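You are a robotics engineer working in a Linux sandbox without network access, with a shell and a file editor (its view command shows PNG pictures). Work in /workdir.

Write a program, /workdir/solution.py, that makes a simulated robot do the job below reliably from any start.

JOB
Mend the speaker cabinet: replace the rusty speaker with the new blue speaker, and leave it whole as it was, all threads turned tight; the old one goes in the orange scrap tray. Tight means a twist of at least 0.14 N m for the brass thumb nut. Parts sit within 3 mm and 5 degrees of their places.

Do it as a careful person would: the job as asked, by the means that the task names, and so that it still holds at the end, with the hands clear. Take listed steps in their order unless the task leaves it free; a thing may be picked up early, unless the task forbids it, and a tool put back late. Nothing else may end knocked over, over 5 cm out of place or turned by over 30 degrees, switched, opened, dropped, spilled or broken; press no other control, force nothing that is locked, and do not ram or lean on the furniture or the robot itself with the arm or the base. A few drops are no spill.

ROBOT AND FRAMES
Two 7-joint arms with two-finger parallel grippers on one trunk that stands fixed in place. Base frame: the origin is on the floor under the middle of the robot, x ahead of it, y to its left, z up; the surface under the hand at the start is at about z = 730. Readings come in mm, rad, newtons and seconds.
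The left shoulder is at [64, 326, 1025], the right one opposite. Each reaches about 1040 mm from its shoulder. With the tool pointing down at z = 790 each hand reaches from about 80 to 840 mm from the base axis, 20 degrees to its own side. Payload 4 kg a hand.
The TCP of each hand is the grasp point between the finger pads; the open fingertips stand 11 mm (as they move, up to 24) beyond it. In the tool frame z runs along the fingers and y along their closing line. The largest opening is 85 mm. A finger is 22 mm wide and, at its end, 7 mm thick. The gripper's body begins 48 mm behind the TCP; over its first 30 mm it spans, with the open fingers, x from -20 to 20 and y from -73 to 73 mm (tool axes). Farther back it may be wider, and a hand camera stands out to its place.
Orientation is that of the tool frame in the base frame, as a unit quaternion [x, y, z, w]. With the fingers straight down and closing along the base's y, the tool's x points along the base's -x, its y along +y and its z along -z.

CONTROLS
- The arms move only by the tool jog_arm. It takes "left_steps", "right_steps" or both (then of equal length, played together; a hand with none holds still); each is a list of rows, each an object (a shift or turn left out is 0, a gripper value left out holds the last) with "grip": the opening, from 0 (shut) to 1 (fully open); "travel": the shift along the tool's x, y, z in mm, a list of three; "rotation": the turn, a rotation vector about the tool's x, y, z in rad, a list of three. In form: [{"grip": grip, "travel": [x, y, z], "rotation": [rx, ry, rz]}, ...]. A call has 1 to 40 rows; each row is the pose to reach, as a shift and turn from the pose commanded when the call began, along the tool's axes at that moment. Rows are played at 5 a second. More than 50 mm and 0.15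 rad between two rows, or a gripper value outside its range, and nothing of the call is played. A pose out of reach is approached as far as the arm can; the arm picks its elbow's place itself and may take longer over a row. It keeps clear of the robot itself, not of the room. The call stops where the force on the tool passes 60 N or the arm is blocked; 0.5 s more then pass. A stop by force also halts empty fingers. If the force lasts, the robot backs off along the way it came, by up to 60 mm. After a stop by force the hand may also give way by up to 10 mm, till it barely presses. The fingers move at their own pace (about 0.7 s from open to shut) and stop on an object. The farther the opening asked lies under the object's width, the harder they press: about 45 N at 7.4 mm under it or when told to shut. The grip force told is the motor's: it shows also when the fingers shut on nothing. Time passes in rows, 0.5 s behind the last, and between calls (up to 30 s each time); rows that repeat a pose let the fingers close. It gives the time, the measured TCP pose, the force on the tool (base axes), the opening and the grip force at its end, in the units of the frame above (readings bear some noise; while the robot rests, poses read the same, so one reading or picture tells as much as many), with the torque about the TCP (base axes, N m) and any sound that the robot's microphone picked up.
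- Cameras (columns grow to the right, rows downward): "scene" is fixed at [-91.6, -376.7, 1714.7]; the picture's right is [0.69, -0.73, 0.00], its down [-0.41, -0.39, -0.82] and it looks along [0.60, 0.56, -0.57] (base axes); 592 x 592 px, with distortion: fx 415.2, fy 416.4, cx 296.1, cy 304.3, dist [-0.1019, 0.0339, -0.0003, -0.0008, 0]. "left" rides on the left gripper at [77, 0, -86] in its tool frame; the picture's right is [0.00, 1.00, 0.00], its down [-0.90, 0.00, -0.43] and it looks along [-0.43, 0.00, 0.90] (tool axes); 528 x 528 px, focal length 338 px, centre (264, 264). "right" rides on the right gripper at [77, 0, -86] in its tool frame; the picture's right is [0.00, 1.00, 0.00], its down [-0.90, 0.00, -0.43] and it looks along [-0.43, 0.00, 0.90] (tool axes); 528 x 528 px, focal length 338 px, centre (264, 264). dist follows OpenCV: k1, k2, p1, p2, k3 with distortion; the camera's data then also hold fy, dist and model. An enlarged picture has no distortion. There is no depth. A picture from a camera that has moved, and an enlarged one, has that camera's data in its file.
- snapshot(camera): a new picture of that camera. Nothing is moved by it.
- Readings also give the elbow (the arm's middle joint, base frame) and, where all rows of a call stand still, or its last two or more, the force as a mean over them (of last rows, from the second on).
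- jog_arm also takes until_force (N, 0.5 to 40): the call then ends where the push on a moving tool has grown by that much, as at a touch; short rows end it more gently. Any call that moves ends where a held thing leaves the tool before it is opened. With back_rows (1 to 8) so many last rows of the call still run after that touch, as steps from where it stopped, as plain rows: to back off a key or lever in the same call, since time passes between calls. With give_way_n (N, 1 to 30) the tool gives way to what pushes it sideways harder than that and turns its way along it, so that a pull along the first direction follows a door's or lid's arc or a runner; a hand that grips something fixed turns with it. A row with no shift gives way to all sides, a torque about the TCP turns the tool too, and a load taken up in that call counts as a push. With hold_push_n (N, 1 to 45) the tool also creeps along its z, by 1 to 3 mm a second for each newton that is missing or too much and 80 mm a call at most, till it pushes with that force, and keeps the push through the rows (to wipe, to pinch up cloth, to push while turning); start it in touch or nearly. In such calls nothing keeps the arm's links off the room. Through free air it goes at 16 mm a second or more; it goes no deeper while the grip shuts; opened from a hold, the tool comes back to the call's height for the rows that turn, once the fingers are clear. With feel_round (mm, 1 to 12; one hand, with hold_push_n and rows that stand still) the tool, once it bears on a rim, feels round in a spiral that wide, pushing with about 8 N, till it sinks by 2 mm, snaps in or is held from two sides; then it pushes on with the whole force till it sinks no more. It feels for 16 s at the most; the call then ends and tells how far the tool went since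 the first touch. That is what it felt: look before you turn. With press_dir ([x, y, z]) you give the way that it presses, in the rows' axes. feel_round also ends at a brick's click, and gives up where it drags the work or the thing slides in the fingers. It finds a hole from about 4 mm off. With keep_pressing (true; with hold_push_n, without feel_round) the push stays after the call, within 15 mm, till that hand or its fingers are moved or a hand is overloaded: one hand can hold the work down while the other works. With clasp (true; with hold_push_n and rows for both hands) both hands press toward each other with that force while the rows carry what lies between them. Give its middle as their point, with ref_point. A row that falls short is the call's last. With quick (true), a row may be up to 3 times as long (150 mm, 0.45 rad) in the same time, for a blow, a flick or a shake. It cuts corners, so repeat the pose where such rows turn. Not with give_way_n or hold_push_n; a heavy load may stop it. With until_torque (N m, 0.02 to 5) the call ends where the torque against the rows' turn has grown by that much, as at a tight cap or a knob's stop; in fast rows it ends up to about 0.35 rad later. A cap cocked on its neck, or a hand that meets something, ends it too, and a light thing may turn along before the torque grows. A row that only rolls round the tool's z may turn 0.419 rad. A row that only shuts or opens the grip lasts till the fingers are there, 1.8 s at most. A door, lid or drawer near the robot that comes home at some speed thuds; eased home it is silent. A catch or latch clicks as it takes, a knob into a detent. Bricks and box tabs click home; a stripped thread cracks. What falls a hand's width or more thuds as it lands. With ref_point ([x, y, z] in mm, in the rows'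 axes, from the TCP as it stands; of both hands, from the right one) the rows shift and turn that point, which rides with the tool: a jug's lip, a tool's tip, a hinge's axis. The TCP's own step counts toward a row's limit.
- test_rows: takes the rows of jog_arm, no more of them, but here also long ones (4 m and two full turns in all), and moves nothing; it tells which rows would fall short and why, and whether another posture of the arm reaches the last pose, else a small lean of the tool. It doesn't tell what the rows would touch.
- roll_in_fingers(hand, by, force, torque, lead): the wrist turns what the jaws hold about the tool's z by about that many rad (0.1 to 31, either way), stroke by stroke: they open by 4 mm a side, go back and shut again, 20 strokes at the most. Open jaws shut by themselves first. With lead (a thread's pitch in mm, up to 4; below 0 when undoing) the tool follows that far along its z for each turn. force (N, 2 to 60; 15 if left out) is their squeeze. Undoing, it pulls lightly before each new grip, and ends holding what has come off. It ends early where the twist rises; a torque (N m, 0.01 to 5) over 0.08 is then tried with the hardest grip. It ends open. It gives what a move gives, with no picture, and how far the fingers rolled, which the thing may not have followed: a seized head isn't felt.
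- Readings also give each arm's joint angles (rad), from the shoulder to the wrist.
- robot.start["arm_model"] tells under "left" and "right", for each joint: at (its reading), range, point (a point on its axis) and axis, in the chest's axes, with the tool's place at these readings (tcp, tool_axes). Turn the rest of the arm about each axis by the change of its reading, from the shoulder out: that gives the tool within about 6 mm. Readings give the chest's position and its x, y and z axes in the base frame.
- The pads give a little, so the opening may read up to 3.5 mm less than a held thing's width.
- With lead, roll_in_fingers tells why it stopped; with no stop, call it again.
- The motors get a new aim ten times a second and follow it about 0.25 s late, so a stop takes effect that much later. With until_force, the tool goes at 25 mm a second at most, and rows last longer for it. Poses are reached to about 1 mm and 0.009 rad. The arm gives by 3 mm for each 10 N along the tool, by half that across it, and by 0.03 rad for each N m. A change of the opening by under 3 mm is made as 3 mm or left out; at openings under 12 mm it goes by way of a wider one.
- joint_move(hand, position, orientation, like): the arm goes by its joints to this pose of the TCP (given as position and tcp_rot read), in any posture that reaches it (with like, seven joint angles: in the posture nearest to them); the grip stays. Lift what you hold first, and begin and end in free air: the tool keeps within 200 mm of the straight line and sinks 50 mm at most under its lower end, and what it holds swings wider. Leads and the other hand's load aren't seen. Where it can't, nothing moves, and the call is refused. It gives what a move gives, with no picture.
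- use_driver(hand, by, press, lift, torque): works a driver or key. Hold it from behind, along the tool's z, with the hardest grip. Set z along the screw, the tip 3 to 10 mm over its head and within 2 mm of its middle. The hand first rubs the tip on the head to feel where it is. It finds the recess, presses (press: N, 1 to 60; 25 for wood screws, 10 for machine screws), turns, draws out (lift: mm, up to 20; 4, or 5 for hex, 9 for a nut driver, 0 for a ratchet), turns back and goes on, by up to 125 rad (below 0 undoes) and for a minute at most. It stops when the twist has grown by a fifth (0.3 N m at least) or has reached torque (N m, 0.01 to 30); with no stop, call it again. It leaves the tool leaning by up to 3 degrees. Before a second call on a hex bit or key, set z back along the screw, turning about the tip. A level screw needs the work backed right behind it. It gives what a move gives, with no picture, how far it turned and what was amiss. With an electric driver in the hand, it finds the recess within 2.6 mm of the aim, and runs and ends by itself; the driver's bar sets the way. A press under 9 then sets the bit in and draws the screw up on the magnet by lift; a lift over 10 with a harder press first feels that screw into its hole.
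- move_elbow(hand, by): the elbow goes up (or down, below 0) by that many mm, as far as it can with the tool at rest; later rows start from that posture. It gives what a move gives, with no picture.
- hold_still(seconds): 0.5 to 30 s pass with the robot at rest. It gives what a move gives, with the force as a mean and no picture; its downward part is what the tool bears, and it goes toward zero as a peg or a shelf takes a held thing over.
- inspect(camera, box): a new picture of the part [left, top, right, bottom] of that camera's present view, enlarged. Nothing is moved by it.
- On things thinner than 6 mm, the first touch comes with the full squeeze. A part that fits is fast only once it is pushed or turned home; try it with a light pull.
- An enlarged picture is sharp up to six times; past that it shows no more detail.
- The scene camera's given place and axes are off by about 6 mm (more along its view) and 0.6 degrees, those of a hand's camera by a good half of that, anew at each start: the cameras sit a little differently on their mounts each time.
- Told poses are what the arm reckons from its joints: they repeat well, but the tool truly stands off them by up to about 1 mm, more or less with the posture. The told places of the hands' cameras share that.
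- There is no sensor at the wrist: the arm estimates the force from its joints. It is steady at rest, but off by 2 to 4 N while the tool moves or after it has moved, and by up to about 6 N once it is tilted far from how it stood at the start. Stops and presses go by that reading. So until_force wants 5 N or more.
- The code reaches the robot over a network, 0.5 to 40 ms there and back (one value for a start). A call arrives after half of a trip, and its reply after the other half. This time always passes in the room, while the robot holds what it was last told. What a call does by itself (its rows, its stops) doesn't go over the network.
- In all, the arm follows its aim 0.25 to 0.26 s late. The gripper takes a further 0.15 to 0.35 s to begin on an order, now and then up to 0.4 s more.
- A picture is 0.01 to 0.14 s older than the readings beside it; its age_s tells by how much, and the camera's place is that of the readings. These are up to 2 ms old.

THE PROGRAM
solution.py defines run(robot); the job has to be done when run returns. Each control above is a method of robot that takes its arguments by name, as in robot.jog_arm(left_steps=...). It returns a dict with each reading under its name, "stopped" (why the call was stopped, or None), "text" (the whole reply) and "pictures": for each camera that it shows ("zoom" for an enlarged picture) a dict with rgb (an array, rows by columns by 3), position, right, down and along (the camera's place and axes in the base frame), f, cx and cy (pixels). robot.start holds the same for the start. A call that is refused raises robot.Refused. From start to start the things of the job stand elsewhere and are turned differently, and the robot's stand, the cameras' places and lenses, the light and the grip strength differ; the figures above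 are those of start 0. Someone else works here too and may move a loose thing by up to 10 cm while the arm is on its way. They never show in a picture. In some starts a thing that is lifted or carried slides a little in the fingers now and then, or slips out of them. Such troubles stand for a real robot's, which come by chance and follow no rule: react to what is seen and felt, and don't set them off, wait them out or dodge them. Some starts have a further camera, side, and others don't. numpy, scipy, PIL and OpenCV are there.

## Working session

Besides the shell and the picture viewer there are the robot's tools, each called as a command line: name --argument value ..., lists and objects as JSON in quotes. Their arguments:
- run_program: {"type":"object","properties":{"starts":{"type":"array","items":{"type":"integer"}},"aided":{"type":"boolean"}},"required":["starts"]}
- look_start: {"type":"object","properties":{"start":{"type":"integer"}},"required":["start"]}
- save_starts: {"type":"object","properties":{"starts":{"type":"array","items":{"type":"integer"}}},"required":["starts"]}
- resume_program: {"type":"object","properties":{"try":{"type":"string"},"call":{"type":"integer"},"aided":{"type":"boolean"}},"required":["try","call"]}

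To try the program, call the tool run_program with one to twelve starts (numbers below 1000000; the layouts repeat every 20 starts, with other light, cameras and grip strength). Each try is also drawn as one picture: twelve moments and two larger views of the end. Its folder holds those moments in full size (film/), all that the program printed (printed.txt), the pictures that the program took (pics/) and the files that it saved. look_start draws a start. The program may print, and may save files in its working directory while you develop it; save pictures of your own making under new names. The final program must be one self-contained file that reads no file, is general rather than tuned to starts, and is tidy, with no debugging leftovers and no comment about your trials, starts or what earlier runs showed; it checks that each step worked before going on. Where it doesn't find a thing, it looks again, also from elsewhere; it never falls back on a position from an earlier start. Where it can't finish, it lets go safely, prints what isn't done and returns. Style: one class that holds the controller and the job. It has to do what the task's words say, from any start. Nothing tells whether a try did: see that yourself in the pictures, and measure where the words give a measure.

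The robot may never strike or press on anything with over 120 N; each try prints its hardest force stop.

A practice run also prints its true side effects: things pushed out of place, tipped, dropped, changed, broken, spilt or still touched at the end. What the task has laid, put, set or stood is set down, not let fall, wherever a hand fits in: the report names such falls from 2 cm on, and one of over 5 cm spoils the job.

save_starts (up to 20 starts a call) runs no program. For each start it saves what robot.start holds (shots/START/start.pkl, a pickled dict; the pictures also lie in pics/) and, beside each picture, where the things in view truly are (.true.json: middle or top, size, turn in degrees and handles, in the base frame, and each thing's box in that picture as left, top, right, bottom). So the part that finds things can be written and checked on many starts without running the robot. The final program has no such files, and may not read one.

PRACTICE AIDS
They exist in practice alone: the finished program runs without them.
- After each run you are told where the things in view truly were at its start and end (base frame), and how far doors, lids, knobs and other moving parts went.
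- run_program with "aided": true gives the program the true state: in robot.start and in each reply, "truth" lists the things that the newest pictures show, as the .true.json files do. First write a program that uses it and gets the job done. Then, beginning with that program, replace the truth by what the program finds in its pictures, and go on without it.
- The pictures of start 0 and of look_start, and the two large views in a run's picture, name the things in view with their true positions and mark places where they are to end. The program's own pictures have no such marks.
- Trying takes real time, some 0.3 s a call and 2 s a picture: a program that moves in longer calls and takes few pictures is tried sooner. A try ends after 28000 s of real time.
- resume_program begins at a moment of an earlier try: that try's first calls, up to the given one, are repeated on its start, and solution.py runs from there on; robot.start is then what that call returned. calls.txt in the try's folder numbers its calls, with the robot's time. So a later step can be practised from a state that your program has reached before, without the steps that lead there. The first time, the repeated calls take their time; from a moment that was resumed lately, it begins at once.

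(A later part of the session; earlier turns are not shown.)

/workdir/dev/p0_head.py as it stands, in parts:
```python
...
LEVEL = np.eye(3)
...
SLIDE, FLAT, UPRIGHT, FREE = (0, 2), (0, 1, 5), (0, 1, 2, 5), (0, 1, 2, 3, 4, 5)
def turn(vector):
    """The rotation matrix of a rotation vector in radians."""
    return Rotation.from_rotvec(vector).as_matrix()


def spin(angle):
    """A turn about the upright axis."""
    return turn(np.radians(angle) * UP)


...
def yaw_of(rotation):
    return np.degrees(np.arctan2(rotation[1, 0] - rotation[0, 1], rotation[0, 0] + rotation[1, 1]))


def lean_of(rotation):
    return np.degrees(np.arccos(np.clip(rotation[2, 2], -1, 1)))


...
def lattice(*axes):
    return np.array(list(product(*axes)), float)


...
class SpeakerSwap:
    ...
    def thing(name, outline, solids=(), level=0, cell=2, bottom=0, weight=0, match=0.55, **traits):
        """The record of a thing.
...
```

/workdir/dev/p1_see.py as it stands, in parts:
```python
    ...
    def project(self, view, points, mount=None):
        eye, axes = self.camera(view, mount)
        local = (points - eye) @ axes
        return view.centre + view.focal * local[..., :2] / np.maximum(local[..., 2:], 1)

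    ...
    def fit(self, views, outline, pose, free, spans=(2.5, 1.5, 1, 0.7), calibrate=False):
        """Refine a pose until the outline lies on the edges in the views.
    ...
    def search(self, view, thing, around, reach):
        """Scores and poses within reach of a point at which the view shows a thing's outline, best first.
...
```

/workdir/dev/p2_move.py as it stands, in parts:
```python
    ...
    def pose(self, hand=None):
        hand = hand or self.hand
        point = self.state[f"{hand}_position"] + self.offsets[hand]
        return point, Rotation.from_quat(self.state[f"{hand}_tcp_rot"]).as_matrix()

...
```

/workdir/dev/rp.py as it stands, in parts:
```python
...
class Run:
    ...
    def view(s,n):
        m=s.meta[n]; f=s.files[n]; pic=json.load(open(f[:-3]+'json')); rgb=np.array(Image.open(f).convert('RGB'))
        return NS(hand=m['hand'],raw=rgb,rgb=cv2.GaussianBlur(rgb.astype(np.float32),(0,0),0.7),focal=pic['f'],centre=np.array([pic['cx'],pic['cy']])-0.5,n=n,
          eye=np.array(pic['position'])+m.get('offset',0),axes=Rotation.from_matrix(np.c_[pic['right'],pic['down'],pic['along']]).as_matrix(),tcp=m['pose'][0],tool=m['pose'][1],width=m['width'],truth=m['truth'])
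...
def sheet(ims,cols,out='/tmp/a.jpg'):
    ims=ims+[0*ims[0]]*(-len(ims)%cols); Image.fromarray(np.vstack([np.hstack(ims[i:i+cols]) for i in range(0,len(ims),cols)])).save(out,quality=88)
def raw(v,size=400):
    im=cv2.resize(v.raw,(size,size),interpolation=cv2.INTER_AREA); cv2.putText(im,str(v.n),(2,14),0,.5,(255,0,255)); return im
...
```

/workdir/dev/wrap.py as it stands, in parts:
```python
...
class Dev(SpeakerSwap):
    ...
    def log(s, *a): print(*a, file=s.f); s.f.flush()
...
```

run_program --starts '[240,245,247,254,241,243,256,250,242,244]' --aided true

```text
start 240: the program ran to its end; ended at 878 s after 423 calls; force stops 0; side effects: none; picture: runs/018_start240/film.png
truly, at the start (base frame, mm): new blue speaker middle [736.0, -125.0, 766.0], turned -8.0 degrees; brass thumb nut middle [632.0, 239.0, 774.0], turned -90.0 degrees; brass thumb nut middle [632.0, 141.0, 774.0], turned -90.0 degrees; brown back panel middle [681.0, 190.0, 818.0], turned -90.0 degrees; rusty speaker middle [681.0, 190.0, 782.0], turned -90.0 degrees; cab scrap top [568.0, -120.0, 746.0], turned -90.0 degrees; orange scrap tray middle [568.0, -120.0, 756.0], turned -90.0 degrees; cream speaker cabinet middle [670.0, 190.0, 779.0], turned -90.0 degrees; speaker cabinet work board middle [646.0, 190.0, 744.0], turned -90.0 degrees
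truly, at the end (base frame, mm): new blue speaker middle [736.0, -125.0, 766.0], turned -8.0 degrees; brass thumb nut middle [691.0, 526.0, 754.0], turned 89.0 degrees; brass thumb nut middle [691.0, 424.0, 754.0], turned 82.0 degrees; brass thumb nut middle [691.0, 375.0, 754.0], turned 76.0 degrees; brown back panel middle [556.0, 479.0, 757.0], turned -90.0 degrees; rusty speaker middle [594.0, -5.0, 783.0], turned -92.0 degrees; cab scrap top [563.0, -130.0, 746.0], turned -92.0 degrees; orange scrap tray middle [563.0, -130.0, 756.0], turned -92.0 degrees; black power plug middle [840.0, -80.0, 736.0], turned 0.0 degrees; cream speaker cabinet middle [671.0, 189.0, 779.0], turned -90.0 degrees; speaker cabinet work board middle [647.0, 190.0, 744.0], turned -90.0 degrees; black power plug middle [882.0, -80.0, 736.0], turned 0.0 degrees; black power lead middle [861.0, -192.0, 733.0]
Setback: the rusty speaker slipped out of the fingers.
841 drop rusty [ -82. -225.] v 35 -> [ -88. -195.   24.] tilt 18 [388, 392, 396]
872   not seen
t 878.2

start 245: the program ran to its end; ended at 827 s after 406 calls; force stops 0; side effects: none; picture: runs/018_start245/film.png
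truly, at the start (base frame, mm): new blue speaker middle [737.0, 25.0, 766.0], turned 99.0 degrees; brass thumb nut middle [632.0, 289.0, 774.0], turned -90.0 degrees; brass thumb nut middle [632.0, 191.0, 774.0], turned -90.0 degrees; brown back panel middle [681.0, 240.0, 818.0], turned -90.0 degrees; rusty speaker middle [681.0, 240.0, 782.0], turned -90.0 degrees; cab scrap top [568.0, -70.0, 746.0], turned -90.0 degrees; orange scrap tray middle [568.0, -70.0, 756.0], turned -90.0 degrees; cream speaker cabinet middle [670.0, 240.0, 779.0], turned -90.0 degrees; speaker cabinet work board middle [646.0, 240.0, 744.0], turned -90.0 degrees
truly, at the end (base frame, mm): new blue speaker middle [737.0, 25.0, 766.0], turned 99.0 degrees; brass thumb nut middle [689.0, 576.0, 754.0], turned 91.0 degrees; brass thumb nut middle [645.0, 420.0, 751.0], turned 146.0 degrees; brass thumb nut middle [691.0, 424.0, 754.0], turned 79.0 degrees; brown back panel middle [554.0, 529.0, 757.0], turned -90.0 degrees; rusty speaker middle [606.0, 41.0, 783.0], turned -88.0 degrees; cab scrap top [564.0, -86.0, 746.0], turned -92.0 degrees; orange scrap tray middle [564.0, -86.0, 756.0], turned -92.0 degrees; cream speaker cabinet middle [670.0, 240.0, 779.0], turned -90.0 degrees; black power plug middle [840.0, -30.0, 736.0], turned 0.0 degrees; speaker cabinet work board middle [646.0, 240.0, 744.0], turned -90.0 degrees; black power plug middle [882.0, -30.0, 736.0], turned 0.0 degrees; black power lead middle [861.0, -142.0, 733.0]
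794 drop rusty [ -84. -227.] v 35 -> [ -76. -199.   24.] tilt 16 [372, 375, 379]
822   not seen
t 826.9

start 247: the program ran to its end; ended at 937 s after 475 calls; force stops 0; side effects: none; picture: runs/018_start247/film.png
truly, at the start (base frame, mm): new blue speaker middle [760.0, -193.0, 766.0], turned 170.0 degrees; brass thumb nut middle [632.0, 139.0, 774.0], turned -90.0 degrees; brass thumb nut middle [632.0, 41.0, 774.0], turned -90.0 degrees; brown back panel middle [681.0, 90.0, 818.0], turned -90.0 degrees; rusty speaker middle [681.0, 90.0, 782.0], turned -90.0 degrees; cab scrap top [568.0, -220.0, 746.0], turned -90.0 degrees; orange scrap tray middle [568.0, -220.0, 756.0], turned -90.0 degrees; cream speaker cabinet middle [670.0, 90.0, 779.0], turned -90.0 degrees; speaker cabinet work board middle [646.0, 90.0, 744.0], turned -90.0 degrees
truly, at the end (base frame, mm): new blue speaker middle [760.0, -193.0, 766.0], turned 170.0 degrees; brass thumb nut middle [691.0, 425.0, 754.0], turned 79.0 degrees; brass thumb nut middle [692.0, 274.0, 754.0], turned 68.0 degrees; brown back panel middle [556.0, 380.0, 757.0], turned -90.0 degrees; rusty speaker middle [596.0, -105.0, 782.0], turned -90.0 degrees; cab scrap top [568.0, -234.0, 746.0], turned -90.0 degrees; cream speaker cabinet middle [670.0, 89.0, 779.0], turned -90.0 degrees; speaker cabinet work board middle [646.0, 89.0, 744.0], turned -90.0 degrees; orange scrap tray middle [568.0, -234.0, 756.0], turned -90.0 degrees; black power plug middle [840.0, -180.0, 736.0], turned 0.0 degrees; black power plug middle [882.0, -180.0, 736.0], turned 0.0 degrees; black power lead middle [861.0, -292.0, 733.0]; speaker cabinet leaflet middle [985.0, 100.0, 863.0], turned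 -84.0 degrees
902 drop rusty [ -67. -185.] v 0 -> [ -85. -194.   23.] tilt 17 [441, 444, 448]
932   not seen
t 936.7

start 254: the program ran to its end; ended at 962 s after 458 calls; force stops 0; side effects: none; picture: runs/018_start254/film.png
truly, at the start (base frame, mm): new blue speaker middle [736.0, -200.0, 766.0], turned -90.0 degrees; brass thumb nut middle [632.0, 89.0, 774.0], turned -90.0 degrees; brass thumb nut middle [632.0, -9.0, 774.0], turned -90.0 degrees; brown back panel middle [681.0, 40.0, 818.0], turned -90.0 degrees; rusty speaker middle [681.0, 40.0, 782.0], turned -90.0 degrees; cab scrap top [568.0, -270.0, 746.0], turned -90.0 degrees; orange scrap tray middle [568.0, -270.0, 756.0], turned -90.0 degrees; cream speaker cabinet middle [670.0, 40.0, 779.0], turned -90.0 degrees; speaker cabinet work board middle [646.0, 40.0, 744.0], turned -90.0 degrees
truly, at the end (base frame, mm): new blue speaker middle [736.0, -200.0, 766.0], turned -90.0 degrees; brass thumb nut middle [691.0, 375.0, 754.0], turned 75.0 degrees; brass thumb nut middle [692.0, 224.0, 754.0], turned 86.0 degrees; brown back panel middle [556.0, 331.0, 757.0], turned -90.0 degrees; rusty speaker middle [660.0, 4.0, 794.0], turned -96.0 degrees; cab scrap top [568.0, -270.0, 746.0], turned -90.0 degrees; cream speaker cabinet middle [670.0, 39.0, 779.0], turned -90.0 degrees; speaker cabinet work board middle [646.0, 39.0, 744.0], turned -90.0 degrees; speaker cabinet leaflet middle [960.0, 33.0, 863.0], turned -90.0 degrees; orange scrap tray middle [568.0, -270.0, 756.0], turned -90.0 degrees; black power plug middle [840.0, -230.0, 736.0], turned 0.0 degrees; black power plug middle [882.0, -230.0, 736.0], turned 0.0 degrees
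925 drop rusty [-32. -87.] v 0 -> [-20. -35.  35.] tilt 12 [424, 427, 431]
955   not seen
t 962.1

start 241: the program ran to its end; ended at 821 s after 403 calls; force stops 0; side effects: none; picture: runs/018_start241/film.png
truly, at the start (base frame, mm): new blue speaker middle [813.0, -154.0, 766.0], turned -92.0 degrees; brass thumb nut middle [632.0, 189.0, 774.0], turned -90.0 degrees; brass thumb nut middle [632.0, 91.0, 774.0], turned -90.0 degrees; brown back panel middle [681.0, 140.0, 818.0], turned -90.0 degrees; rusty speaker middle [681.0, 140.0, 782.0], turned -90.0 degrees; cab scrap top [568.0, -170.0, 746.0], turned -90.0 degrees; orange scrap tray middle [568.0, -170.0, 756.0], turned -90.0 degrees; cream speaker cabinet middle [670.0, 140.0, 779.0], turned -90.0 degrees; speaker cabinet work board middle [646.0, 140.0, 744.0], turned -90.0 degrees
truly, at the end (base frame, mm): new blue speaker middle [813.0, -154.0, 766.0], turned -92.0 degrees; brass thumb nut middle [691.0, 475.0, 754.0], turned 83.0 degrees; brass thumb nut middle [691.0, 324.0, 754.0], turned 69.0 degrees; brown back panel middle [556.0, 430.0, 757.0], turned -90.0 degrees; rusty speaker middle [598.0, -45.0, 783.0], turned -90.0 degrees; cab scrap top [569.0, -172.0, 746.0], turned -89.0 degrees; orange scrap tray middle [569.0, -172.0, 756.0], turned -89.0 degrees; cream speaker cabinet middle [669.0, 140.0, 779.0], turned -90.0 degrees; speaker cabinet work board middle [646.0, 140.0, 744.0], turned -90.0 degrees; black power lead middle [861.0, -242.0, 733.0]
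782 drop rusty [-100. -274.] v 35 -> [ -82. -185.   24.] tilt 17 [369, 373, 376]
815   not seen
t 821.3

start 243: the program ran to its end; ended at 808 s after 400 calls; force stops 0; side effects: none; picture: runs/018_start243/film.png
truly, at the start (base frame, mm): new blue speaker middle [744.0, -159.0, 766.0], turned 48.0 degrees; brass thumb nut middle [632.0, 189.0, 774.0], turned -90.0 degrees; brass thumb nut middle [632.0, 91.0, 774.0], turned -90.0 degrees; brown back panel middle [681.0, 140.0, 818.0], turned -90.0 degrees; rusty speaker middle [681.0, 140.0, 782.0], turned -90.0 degrees; cab scrap top [568.0, -170.0, 746.0], turned -90.0 degrees; orange scrap tray middle [568.0, -170.0, 756.0], turned -90.0 degrees; cream speaker cabinet middle [670.0, 140.0, 779.0], turned -90.0 degrees; speaker cabinet work board middle [646.0, 140.0, 744.0], turned -90.0 degrees
truly, at the end (base frame, mm): new blue speaker middle [744.0, -159.0, 766.0], turned 48.0 degrees; brass thumb nut middle [693.0, 476.0, 754.0], turned 84.0 degrees; brass thumb nut middle [693.0, 376.0, 754.0], turned 84.0 degrees; brass thumb nut middle [692.0, 326.0, 754.0], turned 70.0 degrees; brass thumb nut middle [692.0, 425.0, 754.0], turned 79.0 degrees; brown back panel middle [557.0, 431.0, 757.0], turned -90.0 degrees; rusty speaker middle [658.0, 107.0, 794.0], turned -91.0 degrees; cab scrap top [568.0, -170.0, 746.0], turned -90.0 degrees; cream speaker cabinet middle [670.0, 140.0, 779.0], turned -90.0 degrees; speaker cabinet work board middle [646.0, 140.0, 744.0], turned -90.0 degrees; orange scrap tray middle [568.0, -170.0, 756.0], turned -90.0 degrees; black power plug middle [840.0, -130.0, 736.0], turned 0.0 degrees; speaker cabinet leaflet middle [990.0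, 145.0, 863.0], turned -89.0 degrees; black power plug middle [882.0, -130.0, 736.0], turned 0.0 degrees
772 drop rusty [ -38. -107.] v 35 -> [-23. -34.  35.] tilt 12 [368, 371, 374]
802   not seen
t 808.0

start 256: the program ran to its end; ended at 1038 s after 523 calls; force stops 0; side effects: none; picture: runs/018_start256/film.png
truly, at the start (base frame, mm): new blue speaker middle [749.0, -189.0, 766.0], turned 26.0 degrees; brass thumb nut middle [632.0, 139.0, 774.0], turned -90.0 degrees; brass thumb nut middle [632.0, 41.0, 774.0], turned -90.0 degrees; brown back panel middle [681.0, 90.0, 818.0], turned -90.0 degrees; rusty speaker middle [681.0, 90.0, 782.0], turned -90.0 degrees; cab scrap top [568.0, -220.0, 746.0], turned -90.0 degrees; orange scrap tray middle [568.0, -220.0, 756.0], turned -90.0 degrees; cream speaker cabinet middle [670.0, 90.0, 779.0], turned -90.0 degrees; speaker cabinet work board middle [646.0, 90.0, 744.0], turned -90.0 degrees
truly, at the end (base frame, mm): new blue speaker middle [749.0, -189.0, 766.0], turned 26.0 degrees; brass thumb nut middle [692.0, 424.0, 754.0], turned 16.0 degrees; brass thumb nut middle [693.0, 325.0, 754.0], turned 80.0 degrees; brass thumb nut middle [692.0, 275.0, 754.0], turned 66.0 degrees; brass thumb nut middle [692.0, 375.0, 754.0], turned 1.0 degrees; brown back panel middle [556.0, 380.0, 757.0], turned -90.0 degrees; rusty speaker middle [667.0, 41.0, 793.0], turned -91.0 degrees; cab scrap top [568.0, -220.0, 746.0], turned -90.0 degrees; cream speaker cabinet middle [670.0, 89.0, 779.0], turned -90.0 degrees; speaker cabinet work board middle [646.0, 90.0, 744.0], turned -90.0 degrees; orange scrap tray middle [568.0, -220.0, 756.0], turned -90.0 degrees; black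 power plug middle [840.0, -179.0, 736.0], turned 0.0 degrees; black power plug middle [882.0, -179.0, 736.0], turned 0.0 degrees; speaker cabinet leaflet middle [982.0, 81.0, 863.0], turned -101.0 degrees; black power lead middle [861.0, -291.0, 733.0]
Setback: nut 1 slipped out of the fingers.
Setback: the rusty speaker slipped out of the fingers.
1000 drop rusty [ -41. -111.] v 35 -> [-14. -49.  34.] tilt 11 [488, 492, 496]
1032   not seen
t 1037.5

start 250: the program ran to its end; ended at 828 s after 402 calls; force stops 0; side effects: none; picture: runs/018_start250/film.png
truly, at the start (base frame, mm): new blue speaker middle [743.0, -79.0, 766.0], turned -17.0 degrees; brass thumb nut middle [632.0, 239.0, 774.0], turned -90.0 degrees; brass thumb nut middle [632.0, 141.0, 774.0], turned -90.0 degrees; brown back panel middle [681.0, 190.0, 818.0], turned -90.0 degrees; rusty speaker middle [681.0, 190.0, 782.0], turned -90.0 degrees; cab scrap top [568.0, -120.0, 746.0], turned -90.0 degrees; orange scrap tray middle [568.0, -120.0, 756.0], turned -90.0 degrees; cream speaker cabinet middle [670.0, 190.0, 779.0], turned -90.0 degrees; speaker cabinet work board middle [646.0, 190.0, 744.0], turned -90.0 degrees; black power plug middle [840.0, -80.0, 736.0], turned 0.0 degrees; black power lead middle [861.0, -192.0, 733.0]; black power plug middle [882.0, -80.0, 736.0], turned 0.0 degrees
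truly, at the end (base frame, mm): new blue speaker middle [743.0, -79.0, 766.0], turned -17.0 degrees; brass thumb nut middle [693.0, 525.0, 754.0], turned 87.0 degrees; brass thumb nut middle [692.0, 375.0, 754.0], turned 74.0 degrees; brown back panel middle [557.0, 480.0, 757.0], turned -90.0 degrees; rusty speaker middle [600.0, 4.0, 783.0], turned -90.0 degrees; cab scrap top [568.0, -124.0, 746.0], turned -90.0 degrees; orange scrap tray middle [568.0, -124.0, 756.0], turned -90.0 degrees; black power plug middle [840.0, -80.0, 736.0], turned 0.0 degrees; cream speaker cabinet middle [670.0, 189.0, 779.0], turned -90.0 degrees; speaker cabinet work board middle [646.0, 190.0, 744.0], turned -90.0 degrees; black power plug middle [882.0, -80.0, 736.0], turned 0.0 degrees; black power lead middle [861.0, -192.0, 733.0]
796 drop rusty [ -87. -243.] v 35 -> [ -80. -186.   25.] tilt 17 [367, 371, 375]
823   not seen
t 828.0

start 242: the program ran to its end; ended at 848 s after 401 calls; force stops 0; side effects: none; picture: runs/018_start242/film.png
truly, at the start (base frame, mm): new blue speaker middle [800.0, -152.0, 766.0], turned 5.0 degrees; brass thumb nut middle [632.0, 189.0, 774.0], turned -90.0 degrees; brass thumb nut middle [632.0, 91.0, 774.0], turned -90.0 degrees; brown back panel middle [681.0, 140.0, 818.0], turned -90.0 degrees; rusty speaker middle [681.0, 140.0, 782.0], turned -90.0 degrees; cab scrap top [568.0, -170.0, 746.0], turned -90.0 degrees; orange scrap tray middle [568.0, -170.0, 756.0], turned -90.0 degrees; cream speaker cabinet middle [670.0, 140.0, 779.0], turned -90.0 degrees; speaker cabinet work board middle [646.0, 140.0, 744.0], turned -90.0 degrees
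truly, at the end (base frame, mm): new blue speaker middle [800.0, -152.0, 766.0], turned 5.0 degrees; brass thumb nut middle [694.0, 474.0, 754.0], turned 85.0 degrees; brass thumb nut middle [692.0, 376.0, 754.0], turned 80.0 degrees; brass thumb nut middle [692.0, 325.0, 754.0], turned 71.0 degrees; brass thumb nut middle [693.0, 425.0, 754.0], turned 81.0 degrees; brown back panel middle [557.0, 431.0, 757.0], turned -90.0 degrees; rusty speaker middle [630.0, -29.0, 803.0], turned -86.0 degrees; cab scrap top [568.0, -170.0, 746.0], turned -90.0 degrees; orange scrap tray middle [568.0, -170.0, 756.0], turned -90.0 degrees; cream speaker cabinet middle [670.0, 140.0, 779.0], turned -90.0 degrees; speaker cabinet work board middle [647.0, 140.0, 744.0], turned -90.0 degrees; black power plug middle [882.0, -130.0, 736.0], turned 0.0 degrees; black power lead middle [861.0, -242.0, 733.0]
810 drop rusty [ -61. -172.] v 35 -> [ -51. -169.   45.] tilt 48 [367, 370, 374]
842   not seen
t 848.0

start 244: the program ran to its end; ended at 827 s after 401 calls; force stops 0; side effects: none; picture: runs/018_start244/film.png
truly, at the start (base frame, mm): new blue speaker middle [744.0, -128.0, 766.0], turned -31.0 degrees; brass thumb nut middle [632.0, 189.0, 774.0], turned -90.0 degrees; brass thumb nut middle [632.0, 91.0, 774.0], turned -90.0 degrees; brown back panel middle [681.0, 140.0, 818.0], turned -90.0 degrees; rusty speaker middle [681.0, 140.0, 782.0], turned -90.0 degrees; cab scrap top [568.0, -170.0, 746.0], turned -90.0 degrees; orange scrap tray middle [568.0, -170.0, 756.0], turned -90.0 degrees; cream speaker cabinet middle [670.0, 140.0, 779.0], turned -90.0 degrees; speaker cabinet work board middle [646.0, 140.0, 744.0], turned -90.0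 degrees
truly, at the end (base frame, mm): new blue speaker middle [744.0, -128.0, 766.0], turned -31.0 degrees; brass thumb nut middle [695.0, 475.0, 754.0], turned 83.0 degrees; brass thumb nut middle [694.0, 374.0, 754.0], turned 84.0 degrees; brass thumb nut middle [693.0, 325.0, 754.0], turned 68.0 degrees; brass thumb nut middle [696.0, 425.0, 754.0], turned 79.0 degrees; brown back panel middle [559.0, 432.0, 757.0], turned -91.0 degrees; rusty speaker middle [639.0, 24.0, 839.0], turned -86.0 degrees; cab scrap top [568.0, -170.0, 746.0], turned -90.0 degrees; orange scrap tray middle [568.0, -170.0, 756.0], turned -90.0 degrees; cream speaker cabinet middle [670.0, 139.0, 779.0], turned -90.0 degrees; speaker cabinet work board middle [646.0, 140.0, 744.0], turned -90.0 degrees; black power plug middle [840.0, -130.0, 736.0], turned 0.0 degrees; black power plug middle [882.0, -130.0, 736.0], turned 0.0 degrees; black power lead middle [861.0, -242.0, 733.0]; speaker cabinet leaflet middle [972.0, 120.0, 863.0], turned -88.0 degrees
789 drop rusty [ -58. -164.] v 35 -> [ -40. -116.   80.] tilt 4 [367, 370, 374]
820   not seen
t 827.1
```

```bash
cd /workdir/dev; cat > dd.py <<'E'
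"the drop cases of big things"
from rp import *
import re
def drops(pattern='01[78]*'):
    for d in sorted(glob.glob('/workdir/runs/'+pattern)):
        name=os.path.basename(d); L=open(d+'/log.txt').read(); r=None
        for m in re.finditer(r'## drop (\w+) .* tilt (\d+) \[(\d+), (\d+), (\d+)\]',L):
            r=r or Run(name); yield r,name[-3:],m.group(1),[int(m.group(k)) for k in (3,4,5)]
def truth(v,key): return [t for t in v.truth if key in t['name']][0]
def thing_of(j,key): return dict(panel=j.panel,rusty=j.rusty,blue=j.blue)[key]
E
python3 - <<'E'
from dd import *
ims=[]
for r,name,key,ns in drops('018*'):
    if name in ('240','254','242','244','250','256'): ims+=[raw(r.view(n),330) for n in ns[:2]]
sheet(ims,4)
E
grep -h -A12 "^RuntimeError: the rusty" ../runs/018_start2{40,56}/log.txt | grep -v "^$" | sed -e 's/ q \[[^]]*\]//; s/ F \[[^]]*\]//' | cut -c1-130 | head -8; grep -h -B3 "left the tool" ../runs/018_start2{40,56}/log.txt | sed -e 's/ q \[[^]]*\]//; s/ F \[[^]]*\]//' | cut -c1-130 | grep "^ *[0-9]"
```

```text
RuntimeError: the rusty speaker slipped out of the fingers
 362  787.3 l jog_ 1 [682.4 188.6 880.4] [-22.6   0.1   0. ] T -0.06 w 12.0  
 363  788.2 l jog_ 2 [682.2 189.3 920.2] [-22.5   0.1   0. ] T -0.01 w 12.0  
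 364  790.0 l jog_ 5 [ 520.   220.7 1000.6] [-13.6   0.3  -0.2] T -0.03 w 12.0  
 365  792.2 l join 0 [ 520.4  220.2 1039.8] [-13.4   0.1   0.1] T 0.03 w 12.0  
 366  793.9 l jog_ 1 [ 520.3  220.2 1040. ] [-13.4   0.1   0. ] T 0.03 w 84.8  
 367  795.7 l jog_ 6 [692.4 186.1 903.9] [-13.   -0.3  -0. ] T -0.06 w 84.8  
   search the rusty speaker 369 0.0s 0.99 [682.8 188.6 759.2] l0
 358  780.7 l jog_ 6 [682.  188.8 811.3] [-22.8  -0.    0.1] T -0.10 w 80.4 {'until_force': 8} 
 359  782.6 l jog_ 1 [682.  188.8 811.5] [-22.8   0.1   0.1] T -0.15 w 54.0  
 360  784.7 l jog_ 8 [682.4 189.6 830.3] [-22.8   0.1   0.1] T -0.11 w 54.0  
 361  786.1 l jog_ 2 [682.5 188.7 880.6] [-22.5   0.1   0. ] T -0.08 w 0.0  ['stopped in row 2 (left hand): the held thing left th
 152  291.4 l jog_ 1 [631.1 139.1 806.5] [126.3  -0.2  -0.4] T 0.03 w 17.9  
 153  293.5 l jog_ 8 [631.4 138.8 825.3] [126.3  -0.2  -0.4] T 0.07 w 17.9  
 154  294.3 l jog_ 1 [630.9 138.6 860.6] [126.3  -0.1  -0.3] T 0.10 w 17.9  
 155  295.1 l jog_ 8 [635.3 158.9 861.5] [126.8  -0.2  -0.4] T 0.02 w 0.0  ['stopped in row 1 (left hand): the held thing left the
 459  943.8 r jog_ 5 [679.5  88.  813.6] [24.4 15.  -0.1] T -0.09 w 80.4 {'until_force': 8} 
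 460  945.6 r jog_ 1 [679.5  88.2 813.3] [24.3 15.  -0.2] T -0.14 w 54.0  
 461  947.7 r jog_ 8 [678.9  87.9 831.1] [24.4 15.  -0.2] T -0.06 w 54.0  
 462  949.3 r jog_ 2 [679.6  88.3 883.1] [24.3 15.1  0. ] T -0.09 w 0.0  ['stopped in row 2 (right hand): the held thing left the 
```

View /tmp/a.jpg

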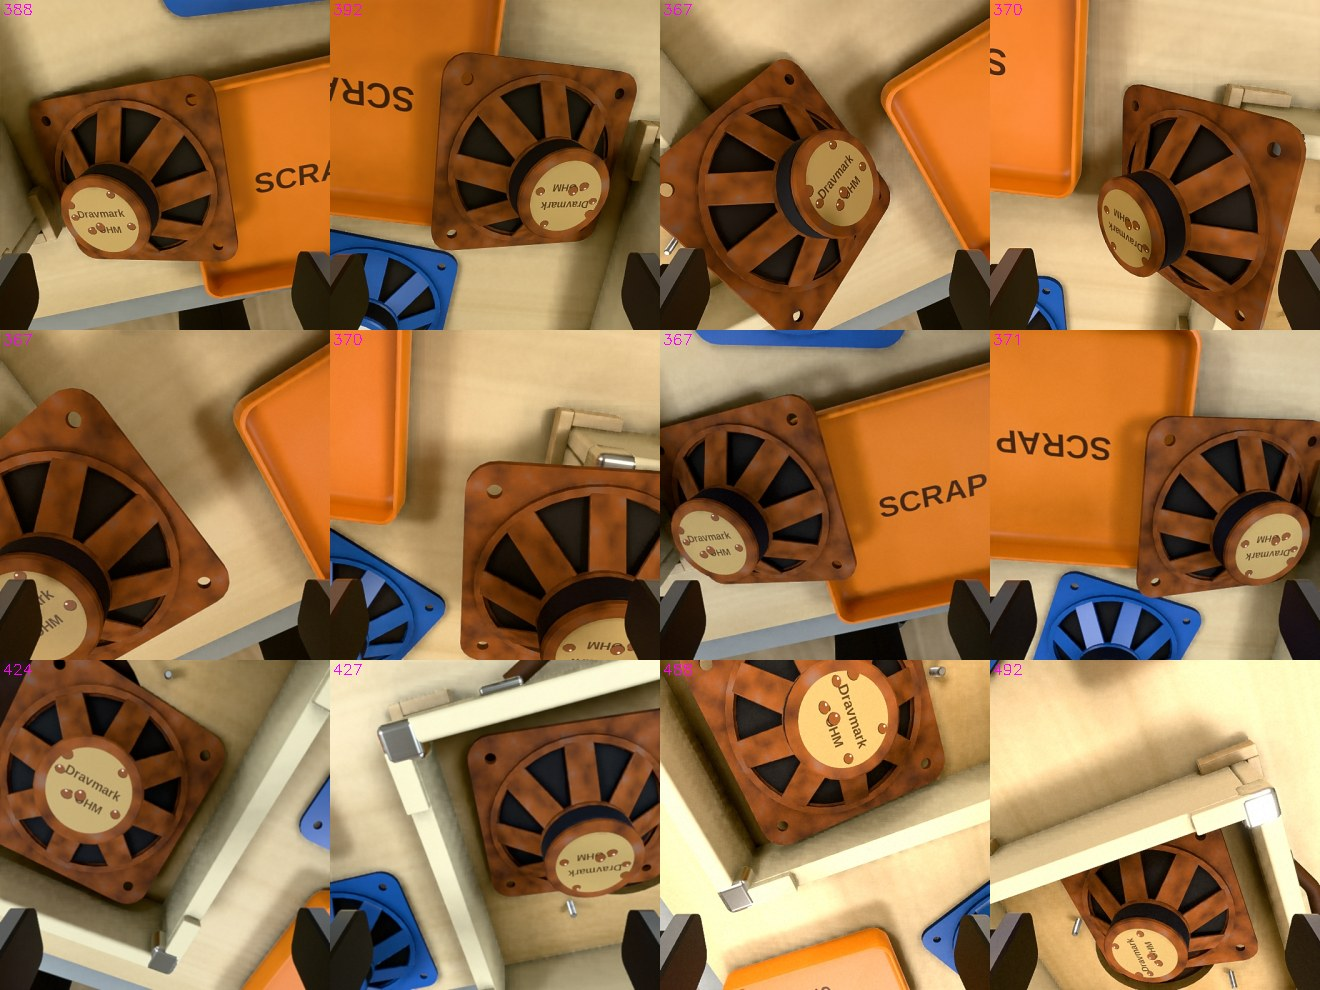

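```bash
cd /workdir/dev; cat > t17.py <<'E'
from dd import *
from multiprocessing import Pool
def fields(j,v,blur_mm,dist):
    dx,dy=(cv2.Sobel(np.sqrt(v.rgb+8),-1,k,1-k,scale=1/8) for k in (0,1))
    e=((dx+1j*dy)**2).sum(2)/((dx*dx+dy*dy).sum(2)+0.04)
    return cv2.GaussianBlur(np.dstack([e.real,e.imag]),(0,0),blur_mm*v.focal/dist)
def sift(j,views,thing,pose,N=3000,seed=0,sched=(10,8,6,5,4,3,2,1.5,1),keep=60,sig=35):
    rng=np.random.default_rng(seed); pts=np.tile(pose[0],(keep,1)); rot=np.tile(pose[1],(keep,1,1)); spread=sig
    for blur in sched:
        k=np.arange(N)%keep; f=(np.arange(N)>=keep)[:,None]*spread
        pts=pts[k]+f*rng.normal(size=(N,3)); rot=turn(f/thing.radius*rng.normal(size=(N,3)))@rot[k]
        score=0
        for v in views:
            edge=np.vstack([e for e,_ in thing.outline((v.eye-pts[0])@rot[0])])[::2]
            P=pts[:,None]+edge[:,0]@rot.transpose(0,2,1)
            px=j.project(v,P); al=(j.project(v,P+0.05*edge[:,2]@rot.transpose(0,2,1))-px)@[1,1j]
            F=fields(j,v,blur,norm(v.eye-pose[0])); F/=np.sqrt((F**2).sum(2,keepdims=True)+(0.6/np.sqrt(blur)*G)**2)
            s=cv2.remap(F,px[...,0].astype('f'),px[...,1].astype('f'),cv2.INTER_LINEAR)@np.array([1,1j])
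            score=score-(s*np.conj(al/abs(al))**2).real.mean(1)
        best=np.argsort(-score)[:keep]; pts,rot=pts[best],rot[best]; spread=blur*1.0
    return pts[0],rot[0]
G=0.5
def one(c):
    name,key,ns,mode=c; r=Run(name); j=r.at(ns[0]); th=thing_of(j,key); vs=[r.view(n) for n in ns[:2]]; T=truth(vs[0],key); t0=time.time()
    def err(p):
        c=p[0]+p[1][:,2]*(24 if key!='panel' else 1); return norm(c-T['centre'])
    if mode=='P':
        fits=[j.fit(vs,th.outline,sift(j,vs,th,th.pose,seed=s),FREE,(4,3,2,1.2,.8)) for s in range(3)]
    else:
        starts=[]
        found=[(v,j.search(v,th,th.pose[0],30)) for v in vs]
        W,M=0.02*LEVEL,0.02*th.pose[0]
        for v,m in found:
            ray=m[0][1][0]-v.eye; A=LEVEL-np.outer(ray,ray)/(ray@ray); W=W+A; M=M+A@m[0][1][0]
        X=np.linalg.solve(W,M)
        for v,m in found:
            for tv in [np.zeros(3)]+[0.45*spin(a)[:,0] for a in range(0,360,45)]: starts.append((X,turn(tv)@m[0][1][1]))
        fits=[j.fit(vs,th.outline,j.fit(vs,th.outline,s,FREE,(25,18,12,9,6,4))[0],FREE,(3,2,1.2,.8)) for s in starts]
    p,q=max(fits,key=lambda f:f[1])
    return '%s %s t%d: q%.2f e%.0f l%.0f n%d/%d %.0fs'%(name[-3:],key[0],T['tilt'],q,err(p),lean_of(p[1]),sum(f[1]>0.55 for f in fits),len(fits),time.time()-t0)
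if __name__=='__main__':
    C=[(os.path.basename(r.dir[:-1]),key,ns) for r,name,key,ns in drops()]
    for mode in sys.argv[1:]:
        with Pool(2) as P: print(mode,' | '.join(P.map(one,[c+(mode,) for c in C],1)))
E
time OMP_NUM_THREADS=1 python3 t17.py S P
```

```text
S 220 p t21: q0.54 e1 l21 n0/18 1s | 221 p t21: q0.84 e1 l21 n6/18 1s | 223 p t4: q0.30 e17 l21 n0/18 1s | 225 p t21: q0.08 e49 l23 n0/18 1s | 227 p t4: q0.91 e1 l4 n2/18 1s | 227 p t28: q0.26 e12 l29 n0/18 1s | 234 p t24: q0.30 e14 l30 n0/18 1s | 240 r t18: q0.86 e1 l18 n12/18 1s | 241 r t17: q0.18 e125 l5 n0/18 1s | 242 r t48: q0.15 e28 l6 n0/18 1s | 243 r t12: q0.21 e49 l27 n0/18 1s | 244 r t4: q0.14 e42 l29 n0/18 1s | 245 r t16: q0.82 e1 l16 n12/18 1s | 247 r t17: q0.65 e2 l17 n12/18 1s | 250 r t17: q0.15 e48 l26 n0/18 1s | 254 r t12: q0.24 e28 l9 n0/18 1s | 256 r t11: q0.22 e43 l32 n0/18 1s
P 220 p t21: q0.04 e38 l51 n0/3 5s | 221 p t21: q0.04 e4 l29 n0/3 5s | 223 p t4: q0.03 e78 l21 n0/3 4s | 225 p t21: q0.07 e158 l65 n0/3 4s | 227 p t4: q0.10 e4 l64 n0/3 4s | 227 p t28: q0.08 e116 l39 n0/3 4s | 234 p t24: q0.05 e87 l52 n0/3 4s | 240 r t18: q0.07 e79 l76 n0/3 4s | 241 r t17: q0.15 e130 l33 n0/3 4s | 242 r t48: q0.12 e90 l62 n0/3 4s | 243 r t12: q0.11 e70 l81 n0/3 4s | 244 r t4: q0.07 e144 l64 n0/3 4s | 245 r t16: q0.15 e68 l55 n0/3 4s | 247 r t17: q0.16 e122 l70 n0/3 4s | 250 r t17: q0.13 e97 l71 n0/3 4s | 254 r t12: q0.10 e169 l68 n0/3 4s | 256 r t11: q0.10 e131 l92 n0/3 4s
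real	0m46.280s
user	1m25.201s
sys	0m1.708s
```

```bash
cd /workdir/dev; cat > t18.py <<'E'
from dd import *
from multiprocessing import Pool
def one(c):
    name,key,ns,cell,step,rs=c; r=Run(name); j=r.at(ns[0]); th=thing_of(j,key); vs=[r.view(n) for n in ns[:2]]; T=truth(vs[0],key); t0=time.time()
    pre=max(n for n in r.meta if n<ns[0]); yaw0=yaw_of(r.meta[pre]['things'][th.name][1])
    if key!='panel': yaw0=0
    def err(p): return norm(p[0]+p[1][:,2]*(24 if key!='panel' else 1)-T['centre'])
    leans=[v for v in lattice(*[np.arange(-48//step,48//step+1)*step]*2,[0]) if norm(v)<(50 if key!='panel' else 37)]
    th.cell=cell; th.stances=[(rise+th.stances[0][0],turn(np.radians(l))@spin(yaw0+d)) for rise in rs for l in leans for d in (-7,0,7)]
    out=''
    wide=[n for n in r.meta if n>ns[2]][2:4]
    if len(list(r.meta))-list(r.meta).index(ns[2])<=5:
      for n in wide:
        v=r.view(n); m=j.search(v,th,th.pose[0],135); good=[(k,s) for k,(s,p) in enumerate(m) if err(p)<30]; bad=[s for s,p in m if err(p)>45]
        out+=' W%s/%.2f'%('%.2f'%good[0][1] if good else '-',max(bad,default=0))
    around=np.array(T['centre'])+[8,-8,-20]
    found=[(v,j.search(v,th,around,15*cell)) for v in vs]
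    W,M=0.02*LEVEL,0.02*around
    for v,m in found:
        ray=m[0][1][0]-v.eye; A=LEVEL-np.outer(ray,ray)/(ray@ray); W=W+A; M=M+A@m[0][1][0]
    X=np.linalg.solve(W,M)
    fits=[j.fit(vs,th.outline,(pt,R),FREE,(12,9,6,4,3,2,1.2,.8)) for v,m in found for s,(own,R) in m for pt in (own,X)]
    p,q=max(fits,key=lambda f:f[1])
    return '%s%s%d:%s q%.2f e%.0f n%d %.0fs'%(name[-3:],key[0],T['tilt'],out,q,err(p),sum(f[1]>0.55 for f in fits),time.time()-t0)
if __name__=='__main__':
    C=[(os.path.basename(r.dir[:-1]),key,ns) for r,name,key,ns in drops()]
    for cfg in eval(sys.argv[1]):
        with Pool(2) as P: print(cfg,' | '.join(P.map(one,[c+cfg for c in C],1)))
E
time OMP_NUM_THREADS=1 python3 t18.py "[(3,12,(0,20,40,60)),(2,12,(0,20,40,60))]"
```

```text
(3, 12, (0, 20, 40, 60)) 220p21: W0.75/0.58 W0.82/0.59 q0.55 e1 n1 2s | 221p21: W0.78/0.61 W0.81/0.65 q0.84 e1 n13 3s | 223p4: W0.79/0.64 W0.87/0.64 q0.89 e2 n11 3s | 225p21: W0.76/0.59 W0.79/0.59 q0.89 e1 n12 2s | 227p4: q0.92 e1 n4 1s | 227p28: W0.76/0.65 W0.72/0.70 q0.89 e1 n10 3s | 234p24: W0.77/0.58 W0.75/0.63 q0.88 e0 n10 3s | 240r18: q0.85 e1 n16 1s | 241r17: q0.83 e1 n15 1s | 242r48: q0.85 e1 n16 1s | 243r12: q0.91 e1 n13 1s | 244r4: q0.89 e1 n1 1s | 245r16: q0.83 e1 n16 1s | 247r17: q0.67 e2 n13 1s | 250r17: q0.86 e1 n16 1s | 254r12: q0.81 e2 n12 1s | 256r11: q0.80 e0 n14 1s
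(2, 12, (0, 20, 40, 60)) 220p21: W0.78/0.52 W0.84/0.57 q0.56 e1 n5 6s | 221p21: W0.78/0.52 W0.82/0.58 q0.85 e1 n12 6s | 223p4: W0.83/0.63 W0.87/0.62 q0.88 e2 n13 6s | 225p21: W0.84/0.53 W0.83/0.57 q0.89 e1 n11 6s | 227p4: q0.93 e1 n6 1s | 227p28: W0.76/0.62 W0.74/0.66 q0.89 e1 n11 5s | 234p24: W0.74/0.57 W0.76/0.60 q0.88 e0 n11 6s | 240r18: q0.85 e1 n16 1s | 241r17: q0.83 e1 n16 1s | 242r48: q0.85 e1 n15 1s | 243r12: q0.90 e1 n14 1s | 244r4: q0.89 e1 n2 1s | 245r16: q0.82 e1 n16 1s | 247r17: q0.65 e2 n16 1s | 250r17: q0.85 e1 n15 1s | 254r12: q0.81 e2 n12 1s | 256r11: q0.78 e0 n11 1s
real	0m41.349s
user	1m19.436s
sys	0m0.321s
```

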